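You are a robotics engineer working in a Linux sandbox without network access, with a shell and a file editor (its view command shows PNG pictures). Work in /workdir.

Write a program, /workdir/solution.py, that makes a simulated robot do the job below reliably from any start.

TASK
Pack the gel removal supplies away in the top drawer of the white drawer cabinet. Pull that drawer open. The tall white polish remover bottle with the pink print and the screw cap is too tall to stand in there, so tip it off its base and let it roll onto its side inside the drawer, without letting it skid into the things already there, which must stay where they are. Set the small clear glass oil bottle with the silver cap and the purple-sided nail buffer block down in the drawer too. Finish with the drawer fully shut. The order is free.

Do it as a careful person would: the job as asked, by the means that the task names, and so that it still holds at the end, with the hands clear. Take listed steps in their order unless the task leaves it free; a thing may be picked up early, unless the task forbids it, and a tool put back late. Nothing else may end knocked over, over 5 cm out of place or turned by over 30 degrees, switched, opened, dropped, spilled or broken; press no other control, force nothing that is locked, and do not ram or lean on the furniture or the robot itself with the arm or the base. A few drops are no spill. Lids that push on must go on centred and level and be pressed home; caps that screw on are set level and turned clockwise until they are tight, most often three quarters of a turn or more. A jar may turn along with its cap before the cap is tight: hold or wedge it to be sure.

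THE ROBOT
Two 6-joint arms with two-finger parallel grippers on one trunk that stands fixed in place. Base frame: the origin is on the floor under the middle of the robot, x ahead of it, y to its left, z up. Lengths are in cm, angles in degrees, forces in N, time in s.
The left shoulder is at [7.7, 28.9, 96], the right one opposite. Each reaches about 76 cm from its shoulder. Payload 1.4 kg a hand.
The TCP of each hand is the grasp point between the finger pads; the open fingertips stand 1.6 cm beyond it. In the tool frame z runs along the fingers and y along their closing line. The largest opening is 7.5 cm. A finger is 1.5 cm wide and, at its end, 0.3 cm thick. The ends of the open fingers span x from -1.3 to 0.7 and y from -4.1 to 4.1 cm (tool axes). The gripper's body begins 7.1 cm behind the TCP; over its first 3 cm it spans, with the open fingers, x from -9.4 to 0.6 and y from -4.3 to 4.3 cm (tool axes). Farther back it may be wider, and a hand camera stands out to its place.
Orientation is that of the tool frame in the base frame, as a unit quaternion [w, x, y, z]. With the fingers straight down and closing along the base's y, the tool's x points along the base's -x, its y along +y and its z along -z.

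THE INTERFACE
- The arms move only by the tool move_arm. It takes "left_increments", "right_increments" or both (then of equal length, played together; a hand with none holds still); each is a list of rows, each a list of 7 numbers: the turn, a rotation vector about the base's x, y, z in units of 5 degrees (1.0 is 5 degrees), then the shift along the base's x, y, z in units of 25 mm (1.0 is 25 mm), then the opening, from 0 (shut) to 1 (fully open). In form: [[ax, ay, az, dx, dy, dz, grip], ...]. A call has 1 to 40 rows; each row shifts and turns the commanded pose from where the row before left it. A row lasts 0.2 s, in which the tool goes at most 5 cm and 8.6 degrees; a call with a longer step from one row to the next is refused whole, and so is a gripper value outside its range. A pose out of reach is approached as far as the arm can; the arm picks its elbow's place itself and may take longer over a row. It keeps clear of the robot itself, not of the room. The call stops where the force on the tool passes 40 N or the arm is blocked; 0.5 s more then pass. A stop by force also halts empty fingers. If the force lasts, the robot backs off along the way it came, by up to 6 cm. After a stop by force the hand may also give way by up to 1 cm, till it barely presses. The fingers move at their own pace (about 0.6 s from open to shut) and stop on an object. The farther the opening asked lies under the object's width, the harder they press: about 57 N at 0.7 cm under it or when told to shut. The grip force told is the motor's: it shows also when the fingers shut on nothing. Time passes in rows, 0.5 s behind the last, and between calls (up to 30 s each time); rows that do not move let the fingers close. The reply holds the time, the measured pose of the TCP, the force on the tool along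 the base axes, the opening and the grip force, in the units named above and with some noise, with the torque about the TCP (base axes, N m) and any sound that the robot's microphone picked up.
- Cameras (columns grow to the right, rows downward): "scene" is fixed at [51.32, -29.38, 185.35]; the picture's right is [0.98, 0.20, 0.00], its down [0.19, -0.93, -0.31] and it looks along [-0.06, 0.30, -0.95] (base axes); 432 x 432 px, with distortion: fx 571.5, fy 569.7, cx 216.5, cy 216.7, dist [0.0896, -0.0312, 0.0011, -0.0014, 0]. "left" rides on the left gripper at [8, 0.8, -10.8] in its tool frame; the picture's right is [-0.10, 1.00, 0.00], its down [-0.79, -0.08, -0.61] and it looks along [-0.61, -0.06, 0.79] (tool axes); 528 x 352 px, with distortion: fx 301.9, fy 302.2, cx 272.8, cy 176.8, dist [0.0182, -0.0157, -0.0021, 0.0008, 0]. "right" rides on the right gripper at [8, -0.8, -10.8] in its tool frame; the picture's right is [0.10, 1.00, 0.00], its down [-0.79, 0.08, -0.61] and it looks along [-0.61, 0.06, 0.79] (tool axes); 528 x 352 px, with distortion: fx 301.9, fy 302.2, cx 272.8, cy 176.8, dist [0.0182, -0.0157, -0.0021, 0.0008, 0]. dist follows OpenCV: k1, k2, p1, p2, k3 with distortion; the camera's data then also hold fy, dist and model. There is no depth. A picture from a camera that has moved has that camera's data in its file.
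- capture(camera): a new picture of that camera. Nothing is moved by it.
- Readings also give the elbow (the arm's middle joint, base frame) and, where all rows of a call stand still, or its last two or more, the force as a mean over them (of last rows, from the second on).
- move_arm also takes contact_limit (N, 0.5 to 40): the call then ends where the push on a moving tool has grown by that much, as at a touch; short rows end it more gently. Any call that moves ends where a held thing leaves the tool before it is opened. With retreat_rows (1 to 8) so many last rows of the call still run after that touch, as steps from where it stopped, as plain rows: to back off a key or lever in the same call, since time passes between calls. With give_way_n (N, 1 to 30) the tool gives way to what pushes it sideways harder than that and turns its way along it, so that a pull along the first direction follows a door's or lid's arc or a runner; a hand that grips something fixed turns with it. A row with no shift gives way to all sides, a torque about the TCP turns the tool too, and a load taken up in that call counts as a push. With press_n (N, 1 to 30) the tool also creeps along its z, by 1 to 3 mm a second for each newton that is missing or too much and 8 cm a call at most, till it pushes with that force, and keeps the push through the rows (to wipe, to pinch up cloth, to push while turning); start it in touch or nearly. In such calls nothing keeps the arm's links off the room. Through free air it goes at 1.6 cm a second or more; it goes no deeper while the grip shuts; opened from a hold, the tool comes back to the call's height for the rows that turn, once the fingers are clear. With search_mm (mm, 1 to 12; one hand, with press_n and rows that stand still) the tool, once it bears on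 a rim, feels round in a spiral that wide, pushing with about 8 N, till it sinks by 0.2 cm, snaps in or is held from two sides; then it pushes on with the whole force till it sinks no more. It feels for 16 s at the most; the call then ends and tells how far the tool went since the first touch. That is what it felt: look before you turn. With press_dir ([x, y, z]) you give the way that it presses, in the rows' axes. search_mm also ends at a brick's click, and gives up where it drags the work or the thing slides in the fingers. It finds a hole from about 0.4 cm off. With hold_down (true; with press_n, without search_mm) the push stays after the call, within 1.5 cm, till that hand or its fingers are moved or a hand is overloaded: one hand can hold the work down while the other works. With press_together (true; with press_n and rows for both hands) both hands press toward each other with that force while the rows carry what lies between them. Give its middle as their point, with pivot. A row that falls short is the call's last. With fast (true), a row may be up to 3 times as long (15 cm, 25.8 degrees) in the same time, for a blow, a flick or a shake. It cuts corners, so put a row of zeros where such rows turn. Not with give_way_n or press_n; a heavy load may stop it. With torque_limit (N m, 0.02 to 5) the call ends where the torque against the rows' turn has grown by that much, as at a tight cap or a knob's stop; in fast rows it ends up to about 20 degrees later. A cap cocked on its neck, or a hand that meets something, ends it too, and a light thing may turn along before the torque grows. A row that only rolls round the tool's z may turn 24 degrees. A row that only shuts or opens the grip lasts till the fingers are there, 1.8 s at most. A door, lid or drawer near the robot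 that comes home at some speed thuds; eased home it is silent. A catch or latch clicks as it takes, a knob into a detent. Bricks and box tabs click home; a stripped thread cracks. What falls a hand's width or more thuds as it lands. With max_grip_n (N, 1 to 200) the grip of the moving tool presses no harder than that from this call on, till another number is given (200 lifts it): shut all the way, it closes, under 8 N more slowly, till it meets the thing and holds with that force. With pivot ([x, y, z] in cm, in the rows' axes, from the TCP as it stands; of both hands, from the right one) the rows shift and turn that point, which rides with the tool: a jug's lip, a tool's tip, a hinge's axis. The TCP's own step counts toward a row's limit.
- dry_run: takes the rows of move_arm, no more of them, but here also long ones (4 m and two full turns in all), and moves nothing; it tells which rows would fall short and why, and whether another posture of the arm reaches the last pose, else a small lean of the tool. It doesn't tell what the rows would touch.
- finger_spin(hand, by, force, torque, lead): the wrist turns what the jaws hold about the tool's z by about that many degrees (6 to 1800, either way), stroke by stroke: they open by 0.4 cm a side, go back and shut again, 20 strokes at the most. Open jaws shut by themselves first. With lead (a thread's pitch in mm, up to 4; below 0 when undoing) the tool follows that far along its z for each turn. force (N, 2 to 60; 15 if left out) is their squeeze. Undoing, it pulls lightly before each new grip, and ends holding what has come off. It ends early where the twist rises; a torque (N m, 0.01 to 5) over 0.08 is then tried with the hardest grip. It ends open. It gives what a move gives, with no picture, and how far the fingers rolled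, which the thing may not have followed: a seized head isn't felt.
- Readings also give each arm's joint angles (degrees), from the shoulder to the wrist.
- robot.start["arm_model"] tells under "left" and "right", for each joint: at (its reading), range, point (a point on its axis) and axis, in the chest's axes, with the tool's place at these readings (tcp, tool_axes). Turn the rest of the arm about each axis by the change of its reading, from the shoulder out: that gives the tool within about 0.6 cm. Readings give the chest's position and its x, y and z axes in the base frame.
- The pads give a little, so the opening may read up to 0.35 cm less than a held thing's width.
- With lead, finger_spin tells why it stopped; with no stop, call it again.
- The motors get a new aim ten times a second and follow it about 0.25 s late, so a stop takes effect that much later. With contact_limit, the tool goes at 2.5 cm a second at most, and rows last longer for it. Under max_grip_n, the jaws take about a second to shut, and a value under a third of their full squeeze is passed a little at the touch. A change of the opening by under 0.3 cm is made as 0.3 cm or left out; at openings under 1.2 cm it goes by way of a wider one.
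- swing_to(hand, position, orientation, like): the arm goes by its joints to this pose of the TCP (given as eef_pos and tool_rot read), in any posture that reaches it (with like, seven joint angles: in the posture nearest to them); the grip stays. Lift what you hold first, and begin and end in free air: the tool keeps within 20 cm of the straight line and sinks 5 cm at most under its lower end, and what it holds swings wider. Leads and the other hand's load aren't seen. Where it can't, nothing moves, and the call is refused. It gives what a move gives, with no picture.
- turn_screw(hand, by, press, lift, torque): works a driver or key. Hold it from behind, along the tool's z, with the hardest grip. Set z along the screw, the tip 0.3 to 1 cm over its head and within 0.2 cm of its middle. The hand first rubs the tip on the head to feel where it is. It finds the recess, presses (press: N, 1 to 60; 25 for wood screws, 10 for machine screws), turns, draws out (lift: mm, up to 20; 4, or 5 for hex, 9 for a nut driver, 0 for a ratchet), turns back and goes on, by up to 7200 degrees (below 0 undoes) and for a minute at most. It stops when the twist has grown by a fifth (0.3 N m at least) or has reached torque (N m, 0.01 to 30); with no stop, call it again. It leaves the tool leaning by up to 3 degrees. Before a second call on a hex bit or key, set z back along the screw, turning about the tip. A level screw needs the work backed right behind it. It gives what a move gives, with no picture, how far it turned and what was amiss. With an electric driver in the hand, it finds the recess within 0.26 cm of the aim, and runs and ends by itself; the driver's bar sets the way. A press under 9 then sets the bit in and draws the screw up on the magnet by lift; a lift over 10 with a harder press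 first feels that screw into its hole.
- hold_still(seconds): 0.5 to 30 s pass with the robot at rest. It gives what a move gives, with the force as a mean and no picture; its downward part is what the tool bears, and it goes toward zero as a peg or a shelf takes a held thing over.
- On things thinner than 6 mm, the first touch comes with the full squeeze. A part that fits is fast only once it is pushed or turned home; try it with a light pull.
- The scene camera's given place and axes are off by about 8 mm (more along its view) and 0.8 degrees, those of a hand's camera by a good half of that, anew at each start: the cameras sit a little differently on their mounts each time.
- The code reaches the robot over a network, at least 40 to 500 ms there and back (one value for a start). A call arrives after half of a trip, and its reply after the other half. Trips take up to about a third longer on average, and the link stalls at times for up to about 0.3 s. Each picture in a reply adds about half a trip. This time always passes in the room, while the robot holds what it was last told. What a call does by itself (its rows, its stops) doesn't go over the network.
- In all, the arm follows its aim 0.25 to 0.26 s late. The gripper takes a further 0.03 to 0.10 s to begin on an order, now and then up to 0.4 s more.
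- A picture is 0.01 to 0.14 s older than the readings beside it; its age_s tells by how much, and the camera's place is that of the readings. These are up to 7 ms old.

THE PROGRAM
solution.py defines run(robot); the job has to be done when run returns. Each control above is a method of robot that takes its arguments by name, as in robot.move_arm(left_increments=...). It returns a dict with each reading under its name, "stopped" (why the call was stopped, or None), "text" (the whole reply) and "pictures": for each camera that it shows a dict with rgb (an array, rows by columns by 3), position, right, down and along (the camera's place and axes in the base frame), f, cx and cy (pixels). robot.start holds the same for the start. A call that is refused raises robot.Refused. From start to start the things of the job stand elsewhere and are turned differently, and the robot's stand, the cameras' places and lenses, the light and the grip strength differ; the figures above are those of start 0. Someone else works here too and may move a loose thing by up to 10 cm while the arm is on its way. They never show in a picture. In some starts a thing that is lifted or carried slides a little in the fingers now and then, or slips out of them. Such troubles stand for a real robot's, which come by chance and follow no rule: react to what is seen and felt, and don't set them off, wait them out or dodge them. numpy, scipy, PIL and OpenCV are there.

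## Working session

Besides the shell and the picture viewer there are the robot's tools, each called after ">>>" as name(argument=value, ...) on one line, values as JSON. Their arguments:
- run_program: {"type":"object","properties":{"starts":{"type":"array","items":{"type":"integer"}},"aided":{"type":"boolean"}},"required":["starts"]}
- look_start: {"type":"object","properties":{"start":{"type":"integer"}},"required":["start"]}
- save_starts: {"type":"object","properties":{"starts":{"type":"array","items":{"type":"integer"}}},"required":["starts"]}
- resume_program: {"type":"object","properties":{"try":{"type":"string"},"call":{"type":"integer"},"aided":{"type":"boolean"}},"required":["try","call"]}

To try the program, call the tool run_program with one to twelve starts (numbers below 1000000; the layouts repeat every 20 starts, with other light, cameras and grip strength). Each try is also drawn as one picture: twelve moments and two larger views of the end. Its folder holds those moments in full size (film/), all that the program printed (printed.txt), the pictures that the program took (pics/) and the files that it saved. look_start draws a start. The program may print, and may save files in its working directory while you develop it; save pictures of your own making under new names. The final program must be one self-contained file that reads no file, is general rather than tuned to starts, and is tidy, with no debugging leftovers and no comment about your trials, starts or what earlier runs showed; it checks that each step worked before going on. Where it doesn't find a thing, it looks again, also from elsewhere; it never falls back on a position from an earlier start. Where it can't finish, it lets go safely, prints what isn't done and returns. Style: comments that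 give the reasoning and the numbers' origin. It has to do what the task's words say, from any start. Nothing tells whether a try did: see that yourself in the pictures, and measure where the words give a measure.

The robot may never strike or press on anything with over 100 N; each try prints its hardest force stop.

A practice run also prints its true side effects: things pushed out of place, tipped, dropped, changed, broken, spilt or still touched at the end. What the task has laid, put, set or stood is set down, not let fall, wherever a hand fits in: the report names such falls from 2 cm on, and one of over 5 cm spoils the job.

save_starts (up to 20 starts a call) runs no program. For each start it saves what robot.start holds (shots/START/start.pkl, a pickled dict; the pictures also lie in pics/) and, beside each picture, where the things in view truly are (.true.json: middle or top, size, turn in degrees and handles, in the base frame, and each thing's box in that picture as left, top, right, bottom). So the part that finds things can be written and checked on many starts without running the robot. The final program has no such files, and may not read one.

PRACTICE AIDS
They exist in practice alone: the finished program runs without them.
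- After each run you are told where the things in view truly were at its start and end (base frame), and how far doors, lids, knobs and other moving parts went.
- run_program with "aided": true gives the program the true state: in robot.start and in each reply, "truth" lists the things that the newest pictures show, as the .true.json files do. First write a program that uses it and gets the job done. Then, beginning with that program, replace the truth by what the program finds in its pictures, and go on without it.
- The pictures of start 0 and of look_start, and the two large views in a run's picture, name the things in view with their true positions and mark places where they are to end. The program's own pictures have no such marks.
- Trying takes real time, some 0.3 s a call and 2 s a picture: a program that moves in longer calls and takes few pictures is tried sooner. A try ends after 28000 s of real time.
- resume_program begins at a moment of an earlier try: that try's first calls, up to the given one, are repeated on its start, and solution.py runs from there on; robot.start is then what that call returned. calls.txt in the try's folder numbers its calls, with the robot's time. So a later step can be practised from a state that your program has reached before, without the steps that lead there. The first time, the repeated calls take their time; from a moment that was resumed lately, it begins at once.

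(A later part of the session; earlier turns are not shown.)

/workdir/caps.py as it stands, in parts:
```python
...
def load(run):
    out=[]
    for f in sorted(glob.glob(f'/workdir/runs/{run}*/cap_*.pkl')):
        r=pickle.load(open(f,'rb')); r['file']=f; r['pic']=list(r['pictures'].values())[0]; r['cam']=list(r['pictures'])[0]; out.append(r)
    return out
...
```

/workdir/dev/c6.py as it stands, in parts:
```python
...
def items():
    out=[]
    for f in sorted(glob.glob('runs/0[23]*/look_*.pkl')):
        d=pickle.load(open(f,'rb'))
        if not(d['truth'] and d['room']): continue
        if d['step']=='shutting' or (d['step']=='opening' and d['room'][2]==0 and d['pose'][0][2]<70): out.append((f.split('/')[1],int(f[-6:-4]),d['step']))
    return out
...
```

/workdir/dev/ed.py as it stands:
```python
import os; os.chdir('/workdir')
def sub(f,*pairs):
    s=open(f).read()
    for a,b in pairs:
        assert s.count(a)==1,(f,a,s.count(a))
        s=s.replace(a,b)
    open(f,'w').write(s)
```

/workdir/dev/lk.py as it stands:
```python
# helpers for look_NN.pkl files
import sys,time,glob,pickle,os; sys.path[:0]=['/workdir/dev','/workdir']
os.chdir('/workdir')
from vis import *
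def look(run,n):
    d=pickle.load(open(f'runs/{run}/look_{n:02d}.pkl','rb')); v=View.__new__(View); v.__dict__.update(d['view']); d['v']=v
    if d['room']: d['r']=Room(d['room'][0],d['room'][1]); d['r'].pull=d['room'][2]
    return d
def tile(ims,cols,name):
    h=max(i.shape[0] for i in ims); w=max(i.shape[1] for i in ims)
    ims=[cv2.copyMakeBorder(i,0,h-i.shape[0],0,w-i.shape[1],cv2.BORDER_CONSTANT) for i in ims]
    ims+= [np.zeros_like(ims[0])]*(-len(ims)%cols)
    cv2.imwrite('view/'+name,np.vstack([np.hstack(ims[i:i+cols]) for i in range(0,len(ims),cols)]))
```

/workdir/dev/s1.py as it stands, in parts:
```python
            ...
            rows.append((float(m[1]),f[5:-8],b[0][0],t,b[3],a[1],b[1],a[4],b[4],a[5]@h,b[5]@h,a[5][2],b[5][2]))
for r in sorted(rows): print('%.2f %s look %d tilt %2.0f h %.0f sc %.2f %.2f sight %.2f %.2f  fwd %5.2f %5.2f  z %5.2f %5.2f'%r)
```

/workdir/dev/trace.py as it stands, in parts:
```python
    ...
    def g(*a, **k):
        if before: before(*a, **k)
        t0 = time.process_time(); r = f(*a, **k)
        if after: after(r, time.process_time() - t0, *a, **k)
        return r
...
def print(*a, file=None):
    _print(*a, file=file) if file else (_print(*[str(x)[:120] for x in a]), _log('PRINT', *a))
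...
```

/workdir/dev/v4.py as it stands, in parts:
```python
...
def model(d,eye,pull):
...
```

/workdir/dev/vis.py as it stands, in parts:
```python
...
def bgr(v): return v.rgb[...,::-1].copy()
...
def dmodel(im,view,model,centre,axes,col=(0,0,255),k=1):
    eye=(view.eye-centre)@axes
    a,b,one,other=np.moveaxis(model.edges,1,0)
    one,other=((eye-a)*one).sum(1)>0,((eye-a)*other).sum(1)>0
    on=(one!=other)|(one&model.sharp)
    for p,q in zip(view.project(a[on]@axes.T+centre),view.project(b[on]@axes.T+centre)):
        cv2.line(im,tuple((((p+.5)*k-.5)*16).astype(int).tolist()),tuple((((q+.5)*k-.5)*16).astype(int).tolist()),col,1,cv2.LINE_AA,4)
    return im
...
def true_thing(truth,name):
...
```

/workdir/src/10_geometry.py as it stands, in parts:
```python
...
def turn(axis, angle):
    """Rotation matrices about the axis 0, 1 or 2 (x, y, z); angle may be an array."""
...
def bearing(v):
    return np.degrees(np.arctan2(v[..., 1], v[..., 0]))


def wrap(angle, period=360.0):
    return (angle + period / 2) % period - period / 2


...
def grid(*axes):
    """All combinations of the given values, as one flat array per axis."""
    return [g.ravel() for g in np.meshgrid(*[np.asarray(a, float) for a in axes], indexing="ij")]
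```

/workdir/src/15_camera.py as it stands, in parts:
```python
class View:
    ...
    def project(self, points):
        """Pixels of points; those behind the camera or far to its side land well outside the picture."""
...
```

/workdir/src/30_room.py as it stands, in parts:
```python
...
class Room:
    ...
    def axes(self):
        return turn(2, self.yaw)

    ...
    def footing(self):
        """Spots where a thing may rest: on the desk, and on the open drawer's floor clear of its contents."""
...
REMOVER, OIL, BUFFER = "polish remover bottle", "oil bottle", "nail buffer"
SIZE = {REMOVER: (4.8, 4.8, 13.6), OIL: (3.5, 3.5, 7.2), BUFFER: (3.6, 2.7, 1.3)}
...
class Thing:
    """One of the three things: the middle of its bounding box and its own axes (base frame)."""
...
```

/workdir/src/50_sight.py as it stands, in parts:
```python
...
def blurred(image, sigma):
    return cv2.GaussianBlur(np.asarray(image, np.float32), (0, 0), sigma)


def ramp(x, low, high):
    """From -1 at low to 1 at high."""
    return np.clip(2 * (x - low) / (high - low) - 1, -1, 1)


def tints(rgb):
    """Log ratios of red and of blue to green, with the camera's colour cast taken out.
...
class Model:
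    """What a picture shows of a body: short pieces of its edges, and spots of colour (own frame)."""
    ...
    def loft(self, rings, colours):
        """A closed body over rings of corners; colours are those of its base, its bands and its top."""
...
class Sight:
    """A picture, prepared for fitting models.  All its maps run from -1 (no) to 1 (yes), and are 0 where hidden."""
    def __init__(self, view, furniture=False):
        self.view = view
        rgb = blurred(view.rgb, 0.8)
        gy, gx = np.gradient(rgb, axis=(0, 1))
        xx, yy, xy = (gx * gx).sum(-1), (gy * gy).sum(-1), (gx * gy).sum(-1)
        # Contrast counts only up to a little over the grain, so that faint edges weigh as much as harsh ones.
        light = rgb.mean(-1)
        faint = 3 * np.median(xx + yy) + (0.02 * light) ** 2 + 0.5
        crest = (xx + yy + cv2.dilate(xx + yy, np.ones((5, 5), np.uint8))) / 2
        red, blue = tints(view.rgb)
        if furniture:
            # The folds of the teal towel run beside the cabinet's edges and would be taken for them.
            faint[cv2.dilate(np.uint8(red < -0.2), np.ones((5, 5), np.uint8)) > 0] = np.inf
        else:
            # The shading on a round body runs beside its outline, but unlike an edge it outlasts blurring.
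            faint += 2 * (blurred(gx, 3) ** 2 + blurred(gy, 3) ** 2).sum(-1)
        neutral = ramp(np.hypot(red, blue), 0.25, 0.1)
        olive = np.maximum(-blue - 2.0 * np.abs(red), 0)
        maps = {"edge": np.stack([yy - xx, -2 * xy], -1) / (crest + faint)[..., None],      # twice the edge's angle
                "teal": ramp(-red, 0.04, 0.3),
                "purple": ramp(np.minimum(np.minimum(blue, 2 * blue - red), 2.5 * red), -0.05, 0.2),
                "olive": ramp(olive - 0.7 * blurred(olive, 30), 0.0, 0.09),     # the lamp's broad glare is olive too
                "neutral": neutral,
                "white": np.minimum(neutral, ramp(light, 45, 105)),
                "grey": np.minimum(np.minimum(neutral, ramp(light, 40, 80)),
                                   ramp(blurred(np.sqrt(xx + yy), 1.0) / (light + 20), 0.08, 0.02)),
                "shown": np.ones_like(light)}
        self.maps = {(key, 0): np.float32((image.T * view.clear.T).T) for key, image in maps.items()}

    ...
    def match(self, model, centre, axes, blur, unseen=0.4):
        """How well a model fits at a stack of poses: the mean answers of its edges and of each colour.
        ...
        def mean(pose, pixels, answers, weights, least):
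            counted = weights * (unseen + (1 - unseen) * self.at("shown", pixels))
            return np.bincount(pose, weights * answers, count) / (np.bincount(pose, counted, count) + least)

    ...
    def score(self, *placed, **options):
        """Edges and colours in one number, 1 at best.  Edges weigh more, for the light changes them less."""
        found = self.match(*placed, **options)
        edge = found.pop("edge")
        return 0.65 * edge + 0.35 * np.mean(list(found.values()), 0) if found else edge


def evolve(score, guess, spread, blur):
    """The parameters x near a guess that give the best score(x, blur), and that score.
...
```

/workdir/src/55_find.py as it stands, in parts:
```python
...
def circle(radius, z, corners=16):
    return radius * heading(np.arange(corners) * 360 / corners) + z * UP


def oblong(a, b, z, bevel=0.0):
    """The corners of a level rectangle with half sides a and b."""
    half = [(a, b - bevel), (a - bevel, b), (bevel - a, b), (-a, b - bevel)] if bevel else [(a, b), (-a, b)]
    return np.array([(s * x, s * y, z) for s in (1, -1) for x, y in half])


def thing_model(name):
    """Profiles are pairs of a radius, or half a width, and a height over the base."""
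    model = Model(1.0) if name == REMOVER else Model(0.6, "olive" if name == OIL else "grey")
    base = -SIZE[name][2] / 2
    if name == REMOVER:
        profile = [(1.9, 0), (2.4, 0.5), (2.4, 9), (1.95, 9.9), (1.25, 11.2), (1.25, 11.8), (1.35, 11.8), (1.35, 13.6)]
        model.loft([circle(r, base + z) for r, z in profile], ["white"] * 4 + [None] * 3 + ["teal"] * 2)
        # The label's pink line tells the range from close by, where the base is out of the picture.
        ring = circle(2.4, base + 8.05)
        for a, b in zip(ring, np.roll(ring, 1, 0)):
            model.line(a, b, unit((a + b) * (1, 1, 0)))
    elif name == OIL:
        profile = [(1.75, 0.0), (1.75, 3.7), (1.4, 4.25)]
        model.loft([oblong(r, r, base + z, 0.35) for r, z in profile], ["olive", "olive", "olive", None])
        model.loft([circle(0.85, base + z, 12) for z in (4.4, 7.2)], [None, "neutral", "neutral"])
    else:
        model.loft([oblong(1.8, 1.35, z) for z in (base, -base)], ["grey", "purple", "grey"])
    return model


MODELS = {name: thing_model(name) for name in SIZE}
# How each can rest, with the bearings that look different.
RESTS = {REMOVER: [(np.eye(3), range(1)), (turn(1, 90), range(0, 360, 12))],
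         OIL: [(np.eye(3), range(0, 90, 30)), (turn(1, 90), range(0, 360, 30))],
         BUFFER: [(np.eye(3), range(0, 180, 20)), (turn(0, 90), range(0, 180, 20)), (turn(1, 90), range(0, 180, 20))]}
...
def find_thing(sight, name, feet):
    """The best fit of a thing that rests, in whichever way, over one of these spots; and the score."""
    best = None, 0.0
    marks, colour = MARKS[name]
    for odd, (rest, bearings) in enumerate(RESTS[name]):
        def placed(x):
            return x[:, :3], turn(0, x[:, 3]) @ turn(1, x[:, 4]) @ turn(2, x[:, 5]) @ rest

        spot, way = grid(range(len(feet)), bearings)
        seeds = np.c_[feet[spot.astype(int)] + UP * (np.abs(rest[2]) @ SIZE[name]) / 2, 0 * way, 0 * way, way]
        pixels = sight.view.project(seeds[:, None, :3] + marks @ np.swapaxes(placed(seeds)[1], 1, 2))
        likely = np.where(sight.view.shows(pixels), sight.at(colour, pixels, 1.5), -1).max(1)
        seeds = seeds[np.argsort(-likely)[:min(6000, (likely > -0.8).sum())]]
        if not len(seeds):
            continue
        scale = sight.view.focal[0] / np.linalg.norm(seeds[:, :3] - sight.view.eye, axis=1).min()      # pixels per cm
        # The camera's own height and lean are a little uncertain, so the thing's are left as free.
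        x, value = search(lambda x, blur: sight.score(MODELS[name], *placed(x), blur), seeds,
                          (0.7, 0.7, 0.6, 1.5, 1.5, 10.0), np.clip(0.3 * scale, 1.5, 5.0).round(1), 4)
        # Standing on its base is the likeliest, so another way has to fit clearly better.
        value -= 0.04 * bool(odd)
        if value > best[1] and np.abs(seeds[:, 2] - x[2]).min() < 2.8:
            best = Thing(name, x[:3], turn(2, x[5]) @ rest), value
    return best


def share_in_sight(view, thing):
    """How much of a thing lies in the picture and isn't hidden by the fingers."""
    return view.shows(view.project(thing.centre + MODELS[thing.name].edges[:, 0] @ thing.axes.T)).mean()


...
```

View /workdir/view/a.png

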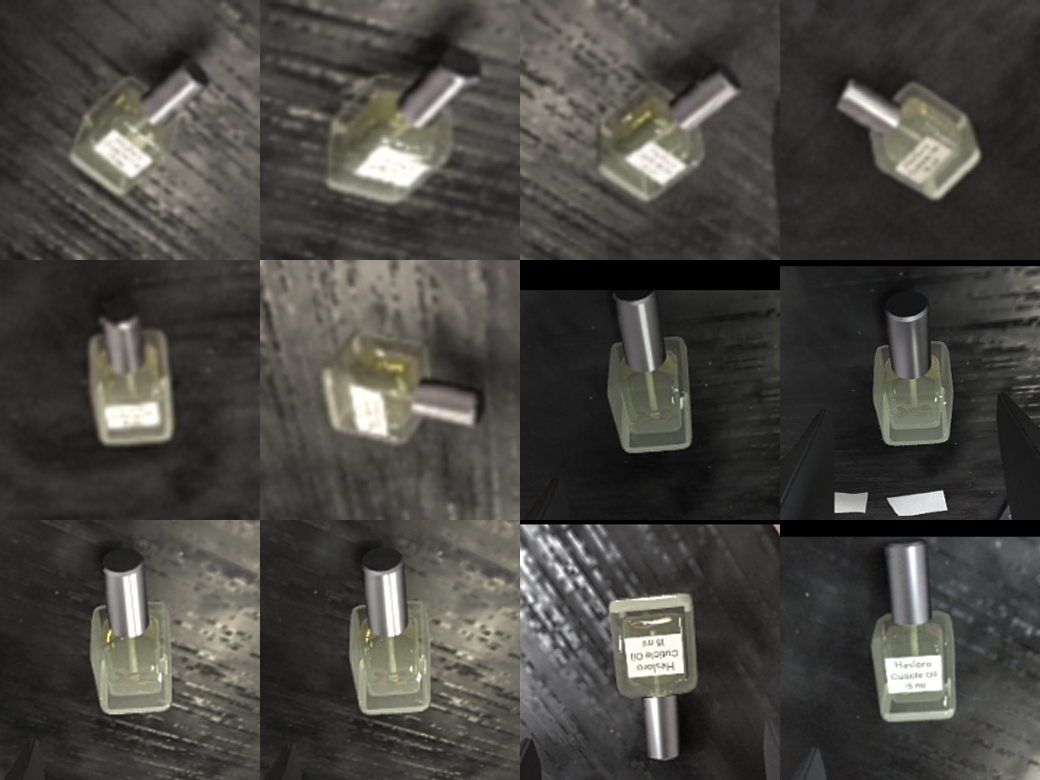

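```bash
cd /workdir/dev && cat > s32.py <<'E'
from lk import *
def lying_truth(truth):
    t=true_thing(truth,OIL)
    if t is not None and t.lying: t.centre=t.centre+0.95*t.axes[:,2]*0
    return t
ims=[]
for a in sys.argv[1:]:
    run,n=a.split(','); name=OIL
    d=look(run,int(n)); t=true_thing(d['truth'],name); v=d['v']; S=Sight(v)
    if a==sys.argv[1]: print([x for x in d['truth'] if 'oil' in x['name']])
    a0=bearing(t.axes[:,2])
    placed=lambda x:(x[:,:3],turn(0,x[:,3])@turn(1,x[:,4])@turn(2,x[:,5])@turn(1,90))
    x,val=evolve(lambda x,b:S.score(MODELS[OIL],*placed(x),b),np.r_[t.centre+.9*t.axes[:,2],0,0,a0],np.array((.7,.7,.6,1.5,1.5,10)),3.0)
    c_,A=placed(x[None]); print(a,'%.2f'%val,{k:round(float(z[0]),2) for k,z in S.match(MODELS[OIL],c_,A,1.2).items()},(c_[0]-t.centre)@t.axes)
    k=4 if np.linalg.norm(t.centre-v.eye)>30 else 2
    im=cv2.resize(bgr(v),None,fx=k,fy=k,interpolation=cv2.INTER_CUBIC); dmodel(im,v,MODELS[OIL],c_[0],A[0],(0,0,255),k=k)
    c=v.project(t.centre)*k; r=int(k*v.focal[0]/np.linalg.norm(t.centre-v.eye)*5.5)
    im=cv2.copyMakeBorder(im,400,400,400,400,cv2.BORDER_CONSTANT); x,y=(c+400).astype(int)
    ims.append(cv2.resize(im[y-r:y+r,x-r:x+r],(340,340),interpolation=cv2.INTER_CUBIC))
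tile(ims,3,'a.png')
E
python s32.py 050_start163,12 050_start163,24 050_start169,16 050_start169,22 050_start164,28 050_start166,18 050_start165,26 050_start167,15 048_start143,54
```

```text
[{'name': 'cuticle oil bottle', 'centre': [41.2, 51.1, 77.7], 'size': [3.5, 3.5, 5.2], 'yaw': 179.0, 'tilt': 90, 'foot_top_z': [76.0, 79.5]}, {'name': 'oil brush cap', 'centre': [39.6, 51.1, 77.7], 'size': [1.7, 1.7, 6.0], 'yaw': 180.0, 'tilt': 90, 'foot_top_z': [76.9, 78.6]}]
050_start163,12 0.25 {'edge': 0.17, 'round it': 0.51, 'olive': -0.14, 'neutral': 0.87} [0.45 0.26 0.95]
050_start163,24 0.39 {'edge': 0.26, 'round it': 0.73, 'olive': 0.32, 'neutral': 0.87} [-0.1   0.02  0.96]
050_start169,16 0.32 {'edge': 0.28, 'round it': 0.53, 'olive': -0.06, 'neutral': 0.85} [0.22 0.1  1.98]
050_start169,22 0.35 {'edge': 0.21, 'round it': 0.8, 'olive': 0.15, 'neutral': 0.87} [ 0.32 -0.29  0.68]
050_start164,28 0.34 {'edge': 0.29, 'round it': 0.73, 'olive': -0.28, 'neutral': 0.85} [ 0.24 -0.13  1.01]
050_start166,18 0.34 {'edge': 0.3, 'round it': 0.62, 'olive': -0.21, 'neutral': 0.86} [ 0.04 -0.07  1.17]
050_start165,26 0.42 {'edge': 0.29, 'round it': 0.83, 'olive': 0.31, 'neutral': 0.86} [-0.12  0.17  1.37]
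050_start167,15 0.37 {'edge': 0.3, 'round it': 0.89, 'olive': -0.22, 'neutral': 0.87} [-0.11 -0.19  0.92]
048_start143,54 0.40 {'edge': 0.29, 'round it': 0.89, 'olive': 0.1, 'neutral': 0.87} [ 0.35 -0.2   1.18]
```

View /workdir/view/a.png

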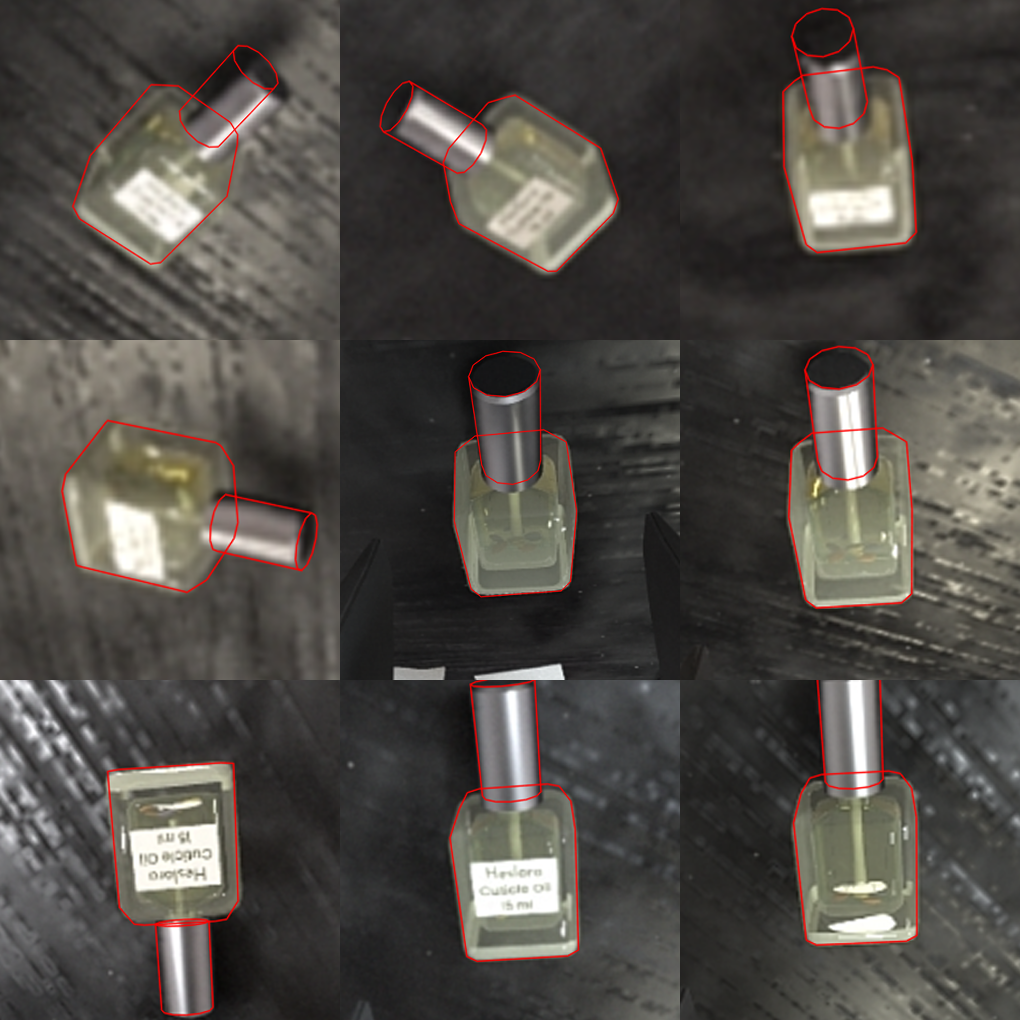

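```bash
cd /workdir/dev && cat > oilset.py <<'E'
# collects looks for testing the oil's detection: lying, standing, absent
from lk import *
import random
rows=[]
for f in sorted(glob.glob('runs/0[2-9]*/look_*.pkl')):
    run=f.split('/')[1]; n=int(f[-6:-4]) if f[-7]=='_' else int(f[-7:-4])
    if int(run[:3])<24: continue
    try: d=look(run,n)
    except Exception: continue
    if not d.get('truth') or not d['room'] or d['step'] in('finding the cabinet','shutting'): continue
    v=d['v']
    if not hasattr(v,'clear'): continue
    t=true_thing(d['truth'],OIL)
    if t is not None and t.lying:
        if not any(x['name']=='oil brush cap' for x in d['truth']): continue
        t.centre=t.centre+t.axes[:,2]
    s=0 if t is None else share_in_sight(v,t)
    if t is not None and t.centre[2]<50: continue
    kind='none' if s<0.02 else None if s<0.9 else 'lying' if t.lying else 'standing'
    if kind: rows.append((kind,run,n,None if t is None else (t.centre,t.axes),d['step']))
random.seed(1); random.shuffle(rows)
out=[]
for k,m in ('lying',220),('standing',260),('none',160):
    r=[x for x in rows if x[0]==k]; print(k,len(r),collections.Counter(x[1] for x in r).most_common(4) if k=='lying' else ''); out+=r[:m]
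pickle.dump(out,open('dev/oilset.pkl','wb'))
E
time python oilset.py; cat > oileval.py <<'E'
# full detection on the oil test set with the present source; writes dev/oil_TAG.pkl
from lk import *
from multiprocessing import Pool
def per_rest(S,feet):
    out=[]; all_=RESTS[OIL]
    for r in all_:
        RESTS[OIL]=[r]; f,s=find_thing(S,OIL,feet); out.append(f and (f.centre,f.axes,s))
    RESTS[OIL]=all_
    return out
def one(row):
    kind,run,n,t,step=row; d=look(run,n); S=Sight(d['v']); feet=d['r'].footing()
    if t is not None and kind!='none': feet=feet[np.linalg.norm((feet-t[0])[:,:2],axis=1)<15]
    fits=per_rest(S,feet)
    return row,fits,[f and share_in_sight(d['v'],Thing(OIL,f[0],f[1])) for f in fits]
if __name__=='__main__':
    rows=pickle.load(open('dev/oilset.pkl','rb'))
    with Pool(2) as P: res=P.map(one,rows,chunksize=8)
    pickle.dump(res,open('dev/oil_%s.pkl'%sys.argv[1],'wb'))
E
time OMP_NUM_THREADS=1 OPENBLAS_NUM_THREADS=1 python oileval.py base
```

```text
lying 186 [('050_start164', 52), ('048_start143', 28), ('050_start165', 19), ('050_start166', 18)]
standing 1257 
none 1479 
real	0m11.655s
user	0m2.104s
sys	0m2.934s

real	4m22.554s
user	8m30.215s
sys	0m2.549s
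```

```bash
cd /workdir/dev && cat > oilrep.py <<'E'
from lk import *
def report(tag,pen=0.04):
    res=pickle.load(open('dev/oil_%s.pkl'%tag,'rb')); out={}
    for (kind,run,n,t,step),fits,sh in res:
        v=[(f[2]-pen*i if f else 0) for i,f in enumerate(fits)]; i=int(np.argmax(v)); f=fits[i]
        if kind=='none': out.setdefault(kind,[]).append(v[i] if f and sh[i]>0.6 else 0); continue
        want=int(kind=='lying'); g=fits[want]
        good=g is not None and np.linalg.norm((g[0]-t[0])[:2])<5.5 and (not want or abs(wrap(bearing(g[1][:,2])-bearing(t[1][:,2])))<15)
        out.setdefault(kind,[]).append((good,v[want],v[want]-v[1-want]))
    print(tag,'pen',pen)
    for k in 'standing','lying':
        a=np.array(out[k],float); print(' ',k,'good %.2f'%a[:,0].mean(),'score p2,10,50',np.percentile(a[:,1],[2,10,50]),'margin p2,10,50',np.percentile(a[:,2],[2,10,50]),'wrong %.3f'%(a[:,2]<0).mean())
    print('  none p50,90,98,max',np.percentile(out['none'],[50,90,98,100]))
if __name__=='__main__':
    for tag in sys.argv[1:]:
        report(tag); report(tag,0.0)
E
python oilrep.py base; cat > s33.py <<'E'
from lk import *
rows=[r for r in pickle.load(open('dev/oilset.pkl','rb')) if r[0]=='standing'][:24]
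ims=[]
for kind,run,n,t,step in rows:
    v=look(run,n)['v']; c=v.project(t[0]); r=int(v.focal[0]/np.linalg.norm(t[0]-v.eye)*5.5)
    im=cv2.copyMakeBorder(bgr(v),200,200,200,200,cv2.BORDER_CONSTANT); x,y=(c+200).astype(int)
    ims.append(cv2.resize(im[y-r:y+r,x-r:x+r],(170,170),interpolation=cv2.INTER_CUBIC))
tile(ims,6,'a.png')
E
python s33.py
```

```text
base pen 0.04
  standing good 0.95 score p2,10,50 [0.16 0.35 0.46] margin p2,10,50 [-0.02  0.06  0.13] wrong 0.035
  lying good 0.93 score p2,10,50 [0.23 0.27 0.34] margin p2,10,50 [-0.08 -0.03  0.03] wrong 0.220
  none p50,90,98,max [0.18 0.22 0.23 0.27]
base pen 0.0
  standing good 0.95 score p2,10,50 [0.16 0.35 0.46] margin p2,10,50 [-0.06  0.02  0.09] wrong 0.077
  lying good 0.93 score p2,10,50 [0.27 0.31 0.38] margin p2,10,50 [-0.04  0.01  0.07] wrong 0.086
  none p50,90,98,max [0.21 0.24 0.26 0.31]
```

View /workdir/view/a.png

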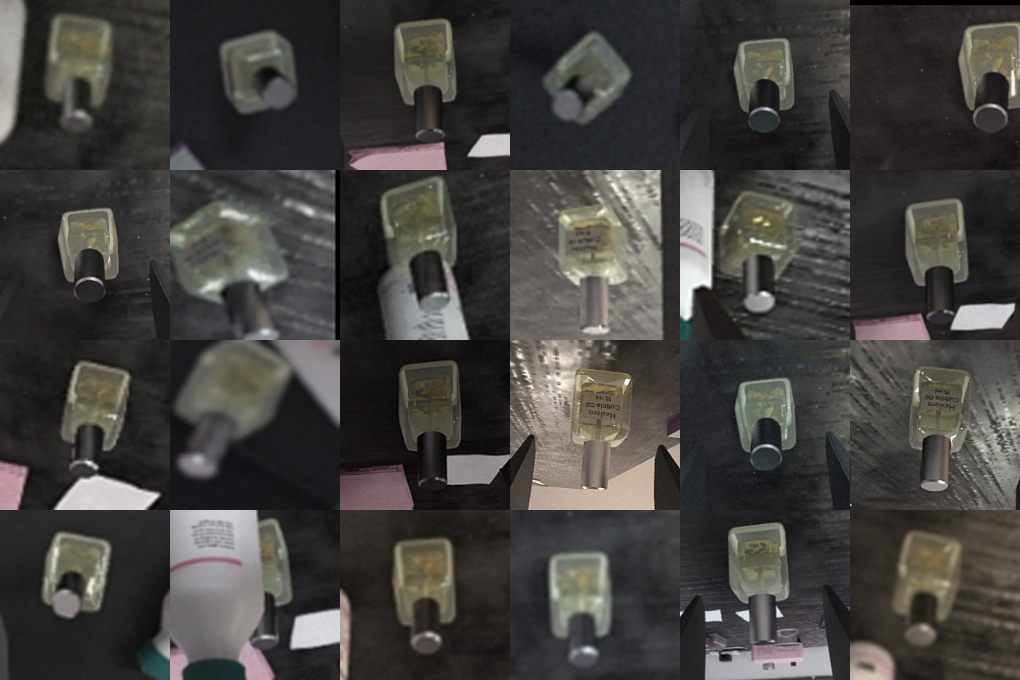

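```bash
cd /workdir/dev && cat > oilfeat.py <<'E'
from lk import *
from multiprocessing import Pool
base=-3.6
def parts():
    m=Model(0.6,'olive'); m.loft([oblong(r,r,base+z,.35) for r,z in [(1.75,0),(1.75,3.7),(1.4,4.25)]],['B','B','B',None]); m.loft([circle(.85,base+z,12) for z in (4.4,7.2)],[None,'C','T']); return m
M=parts()
def one(r):
    (kind,run,n,t,step),fits,sh=r; v=look(run,n)['v']; S=Sight(v)
    light=blurred(v.rgb,.8).mean(-1); red,blue=tints(v.rgb); ol=np.maximum(-blue-2*np.abs(red),0); neutral=ramp(np.hypot(red,blue),.25,.1)
    rel=np.log((light+10)/(cv2.medianBlur(np.uint8(light),101)+10.)); rel2=np.log((light+10)/(blurred(light,30)+10.))
    maps=dict(white=S.maps['white',0],neutral=S.maps['neutral',0],olive=S.maps['olive',0],
      rel=ramp(rel,0,.6),rel2=ramp(rel2,-.1,.4),reln=np.minimum(ramp(rel2,-.1,.4),ramp(ol,.08,.0)),ol6=ramp(ol-.7*blurred(ol,30),0,.06),
      olw=np.maximum(S.maps['olive',0],ramp(rel2,.4,.9)), ol60=ramp(ol-.7*blurred(ol,60),0,.07))
    out=[]
    for f in fits:
        if f is None: out.append(None); continue
        o={}
        for k,im in maps.items():
            for c in 'BCT': S.maps[c,0]=np.float32(im*v.clear); S.maps.pop((c,1.2),None)
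            x=S.match(M,f[0][None],f[1][None],1.2)
            for c in 'BCT': o[c+k]=x[c][0]
        o['edge']=x['edge'][0]; o['round']=x['round it'][0]; o['score']=f[2]; out.append(o)
    return out
if __name__=='__main__':
    res=pickle.load(open('dev/oil_base.pkl','rb'))
    with Pool(2) as P: F=P.map(one,res,chunksize=8)
    pickle.dump(F,open('dev/oilfeat.pkl','wb'))
    for k in F[0][0]:
        line='%-9s'%k
        for kind,i in ('lying',1),('standing',1),('none',1),('standing',0),('lying',0),('none',0):
            a=[f[i][k] for f,r in zip(F,res) if r[0][0]==kind and f[i]]
            line+=' | %s/%s %5.2f %5.2f %5.2f'%(kind[:2],'SL'[i],*np.percentile(a,[10,50,90]))
        print(line)
E
time OMP_NUM_THREADS=1 OPENBLAS_NUM_THREADS=1 python oilfeat.py
```

```text
Bwhite    | ly/L  0.11  0.28  0.53 | st/L -0.28 -0.09  0.24 | no/L -0.94 -0.13  0.72 | st/S -0.30  0.03  0.38 | ly/S -0.09  0.12  0.36 | no/S -0.92 -0.34  0.77
Cwhite    | ly/L  0.19  0.48  0.68 | st/L -0.86 -0.58  0.48 | no/L -0.87 -0.66  0.85 | st/S -0.68 -0.44  0.36 | ly/S -0.34  0.08  0.62 | no/S -0.83 -0.56  0.74
Twhite    | ly/L -0.63 -0.38  0.00 | st/L -0.13  0.00  0.00 | no/L -0.61  0.00  0.48 | st/S -0.47  0.31  0.64 | ly/S -0.67 -0.46  0.32 | no/S -0.73 -0.57  0.67
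Bneutral  | ly/L  0.18  0.42  0.61 | st/L -0.09  0.32  0.66 | no/L  0.13  0.79  0.96 | st/S -0.17  0.26  0.66 | ly/S  0.14  0.36  0.54 | no/S  0.27  0.91  0.95
Cneutral  | ly/L  0.80  0.85  0.87 | st/L  0.80  0.86  0.87 | no/L  0.77  0.85  0.87 | st/S  0.58  0.80  0.86 | ly/S  0.42  0.74  0.84 | no/S  0.53  0.78  0.84
Tneutral  | ly/L  0.00  0.50  0.66 | st/L  0.00  0.00  0.31 | no/L  0.00  0.12  0.66 | st/S  0.37  0.63  0.72 | ly/S  0.49  0.64  0.69 | no/S  0.43  0.66  0.73
Bolive    | ly/L -0.17  0.17  0.49 | st/L -0.18  0.31  0.54 | no/L -0.93 -0.76 -0.17 | st/S -0.06  0.44  0.66 | ly/S  0.00  0.22  0.54 | no/S -0.92 -0.85 -0.35
Colive    | ly/L -0.86 -0.84 -0.75 | st/L -0.86 -0.85 -0.73 | no/L -0.87 -0.84 -0.67 | st/S -0.85 -0.76 -0.28 | ly/S -0.81 -0.51 -0.10 | no/S -0.83 -0.73 -0.45
Tolive    | ly/L -0.64 -0.50  0.00 | st/L -0.31  0.00  0.00 | no/L -0.65 -0.12  0.00 | st/S -0.72 -0.62 -0.36 | ly/S -0.67 -0.62 -0.38 | no/S -0.72 -0.64 -0.34
Brel      | ly/L -0.12  0.62  0.92 | st/L -0.63  0.36  0.74 | no/L -0.94 -0.33  0.37 | st/S -0.61  0.57  0.88 | ly/S -0.38  0.40  0.84 | no/S -0.91 -0.56  0.48
Crel      | ly/L -0.29  0.51  0.68 | st/L -0.86 -0.76  0.03 | no/L -0.86 -0.68  0.85 | st/S -0.75 -0.53 -0.03 | ly/S -0.51 -0.02  0.56 | no/S -0.83 -0.64  0.26
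Trel      | ly/L -0.65 -0.44  0.00 | st/L -0.23  0.00  0.00 | no/L -0.60  0.00  0.21 | st/S -0.43  0.33  0.71 | ly/S -0.67 -0.52 -0.16 | no/S -0.73 -0.55  0.53
Brel2     | ly/L  0.08  0.60  0.89 | st/L -0.41  0.36  0.67 | no/L -0.95 -0.18  0.43 | st/S -0.41  0.57  0.84 | ly/S -0.20  0.37  0.80 | no/S -0.93 -0.42  0.70
Crel2     | ly/L -0.12  0.44  0.66 | st/L -0.86 -0.74 -0.07 | no/L -0.87 -0.62  0.83 | st/S -0.77 -0.53 -0.04 | ly/S -0.48 -0.04  0.54 | no/S -0.84 -0.65  0.44
Trel2     | ly/L -0.64 -0.43  0.00 | st/L -0.15  0.00  0.00 | no/L -0.59  0.00  0.30 | st/S -0.50  0.24  0.70 | ly/S -0.67 -0.60 -0.08 | no/S -0.73 -0.58  0.59
Breln     | ly/L -0.80 -0.55 -0.24 | st/L -0.91 -0.79 -0.49 | no/L -0.95 -0.20  0.41 | st/S -0.89 -0.79 -0.57 | ly/S -0.82 -0.60 -0.40 | no/S -0.93 -0.46  0.54
Creln     | ly/L -0.18  0.43  0.63 | st/L -0.86 -0.77 -0.15 | no/L -0.87 -0.62  0.81 | st/S -0.77 -0.56 -0.11 | ly/S -0.63 -0.38 -0.00 | no/S -0.84 -0.65  0.41
Treln     | ly/L -0.64 -0.43  0.00 | st/L -0.19  0.00  0.00 | no/L -0.59  0.00  0.30 | st/S -0.50  0.17  0.70 | ly/S -0.67 -0.60 -0.16 | no/S -0.73 -0.58  0.56
Bol6      | ly/L  0.02  0.43  0.71 | st/L -0.08  0.49  0.69 | no/L -0.92 -0.73 -0.15 | st/S  0.11  0.65  0.82 | ly/S  0.18  0.41  0.72 | no/S -0.91 -0.82 -0.30
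Col6      | ly/L -0.86 -0.84 -0.74 | st/L -0.86 -0.84 -0.67 | no/L -0.87 -0.84 -0.61 | st/S -0.85 -0.73 -0.19 | ly/S -0.80 -0.42  0.12 | no/S -0.83 -0.72 -0.40
Tol6      | ly/L -0.64 -0.49  0.00 | st/L -0.30  0.00  0.00 | no/L -0.65 -0.12  0.00 | st/S -0.72 -0.62 -0.35 | ly/S -0.67 -0.62 -0.31 | no/S -0.72 -0.64 -0.29
Bolw      | ly/L  0.02  0.38  0.61 | st/L -0.10  0.35  0.57 | no/L -0.92 -0.61 -0.05 | st/S  0.05  0.49  0.69 | ly/S  0.05  0.35  0.59 | no/S -0.91 -0.80 -0.06
Colw      | ly/L -0.78 -0.36  0.14 | st/L -0.86 -0.84 -0.67 | no/L -0.87 -0.80  0.10 | st/S -0.85 -0.73 -0.21 | ly/S -0.80 -0.37  0.18 | no/S -0.83 -0.70  0.00
Tolw      | ly/L -0.64 -0.49  0.00 | st/L -0.31  0.00  0.00 | no/L -0.63  0.00  0.00 | st/S -0.67 -0.35  0.36 | ly/S -0.67 -0.62 -0.29 | no/S -0.72 -0.62  0.00
Bol60     | ly/L  0.10  0.47  0.76 | st/L -0.07  0.54  0.75 | no/L -0.92 -0.75 -0.15 | st/S  0.14  0.71  0.85 | ly/S  0.20  0.42  0.74 | no/S -0.92 -0.83 -0.31
Col60     | ly/L -0.86 -0.83 -0.72 | st/L -0.86 -0.84 -0.61 | no/L -0.87 -0.84 -0.62 | st/S -0.85 -0.73 -0.18 | ly/S -0.79 -0.33  0.16 | no/S -0.83 -0.72 -0.40
Tol60     | ly/L -0.62 -0.49  0.00 | st/L -0.29  0.00  0.00 | no/L -0.65 -0.12  0.00 | st/S -0.71 -0.62 -0.35 | ly/S -0.67 -0.61 -0.25 | no/S -0.72 -0.64 -0.30
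edge      | ly/L  0.19  0.26  0.32 | st/L  0.13  0.22  0.28 | no/L  0.07  0.15  0.20 | st/S  0.19  0.34  0.42 | ly/S  0.07  0.15  0.20 | no/S  0.06  0.12  0.16
round     | ly/L  0.55  0.75  0.87 | st/L  0.60  0.79  0.92 | no/L  0.67  0.88  0.98 | st/S  0.43  0.74  0.96 | ly/S  0.51  0.73  0.91 | no/S  0.71  0.94  0.98
score     | ly/L  0.31  0.38  0.43 | st/L  0.28  0.36  0.41 | no/L  0.18  0.21  0.24 | st/S  0.36  0.46  0.50 | ly/S  0.25  0.30  0.34 | no/S  0.14  0.18  0.21
real	0m39.775s
user	1m13.314s
sys	0m4.417s
```

```bash
cd /workdir && python - <<'E'
import sys; sys.path.insert(0,'dev')
from ed import sub
sub('src/50_sight.py',
('''"olive": ramp(olive - 0.7 * blurred(olive, 30), 0.0, 0.09),''','''"olive": ramp(olive - 0.7 * blurred(olive, 60), 0.0, 0.07),'''))
sub('src/55_find.py',
('''def thing_model(name):''','''def thing_model(name, lying=False):'''),
('''        model.loft([circle(0.85, base + z, 12) for z in (4.4, 7.2)], [None, "neutral", "neutral"])
''','''        # The cap mirrors the dark desk, but on its side the bright ceiling.
        colours = [None, "white", None] if lying else [None, "neutral", "neutral"]
        model.loft([circle(0.85, base + z, 12) for z in (4.4, 7.2)], colours)
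'''),
('''MODELS = {name: thing_model(name) for name in SIZE}
''','''MODELS = {name: thing_model(name) for name in SIZE}
LYING_OIL = thing_model(OIL, True)
'''),
('''        spot, way = grid(range(len(feet)), bearings)
''','''        model = LYING_OIL if name == OIL and rest[2, 2] < 0.5 else MODELS[name]
        spot, way = grid(range(len(feet)), bearings)
'''),
('''sight.score(MODELS[name], *placed(x), blur)''','''sight.score(model, *placed(x), blur)'''))
E
cd dev; time OMP_NUM_THREADS=1 OPENBLAS_NUM_THREADS=1 python oileval.py white; python - <<'E'
from oilrep import *
for pen in 0,-.03,-.06,-.09: report('white',pen)
E
```

```text
white pen 0
  standing good 0.95 score p2,10,50 [0.15 0.36 0.47] margin p2,10,50 [-0.03  0.06  0.19] wrong 0.046
  lying good 0.95 score p2,10,50 [0.23 0.27 0.35] margin p2,10,50 [-0.07 -0.04  0.04] wrong 0.242
  none p50,90,98,max [0.19 0.24 0.27 0.31]
white pen -0.03
  standing good 0.95 score p2,10,50 [0.15 0.36 0.47] margin p2,10,50 [-0.06  0.03  0.16] wrong 0.062
  lying good 0.95 score p2,10,50 [0.26 0.3  0.38] margin p2,10,50 [-0.04 -0.01  0.07] wrong 0.134
  none p50,90,98,max [0.22 0.27 0.3  0.34]
white pen -0.06
  standing good 0.95 score p2,10,50 [0.15 0.36 0.47] margin p2,10,50 [-0.09 -0.    0.13] wrong 0.112
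  lying good 0.95 score p2,10,50 [0.29 0.33 0.41] margin p2,10,50 [-0.01  0.02  0.1 ] wrong 0.048
  none p50,90,98,max [0.25 0.3  0.33 0.37]
white pen -0.09
  standing good 0.95 score p2,10,50 [0.15 0.36 0.47] margin p2,10,50 [-0.12 -0.03  0.1 ] wrong 0.146
  lying good 0.95 score p2,10,50 [0.32 0.36 0.44] margin p2,10,50 [0.02 0.05 0.13] wrong 0.005
  none p50,90,98,max [0.28 0.33 0.36 0.4 ]
real	3m47.115s
user	7m25.902s
sys	0m3.107s
```

```bash
cd /workdir/dev && cat > s34.py <<'E'
from lk import *
res=pickle.load(open('dev/oil_%s.pkl'%sys.argv[1],'rb')); ims=[]
for kind,want in ('standing',0),('lying',1):
    r=[(f[want][2]-f[1-want][2],row,f) for row,f,sh in res if row[0]==kind and f[0] and f[1] and f[want][2]>.22]
    r.sort(key=lambda x:x[0])
    for m,(k,run,n,t,step),f in r[:24:2]:
        v=look(run,n)['v']; k=3; im=cv2.resize(bgr(v),None,fx=k,fy=k,interpolation=cv2.INTER_CUBIC)
        g=f[1-want]; dmodel(im,v,MODELS[OIL],g[0],g[1],(0,0,255),k=k)
        c=v.project(t[0])*k; r_=int(k*v.focal[0]/np.linalg.norm(t[0]-v.eye)*6.5)
        im=cv2.copyMakeBorder(im,600,600,600,600,cv2.BORDER_CONSTANT); x,y=(c+600).astype(int)
        im=cv2.resize(im[y-r_:y+r_,x-r_:x+r_],(190,190),interpolation=cv2.INTER_AREA)
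        cv2.putText(im,'%.2f %.2f'%(f[want][2],g[2]),(2,14),0,.5,(0,255,255),1); ims.append(im)
tile(ims,6,'a.png')
E
python s34.py white
```

```text
(no output)
```

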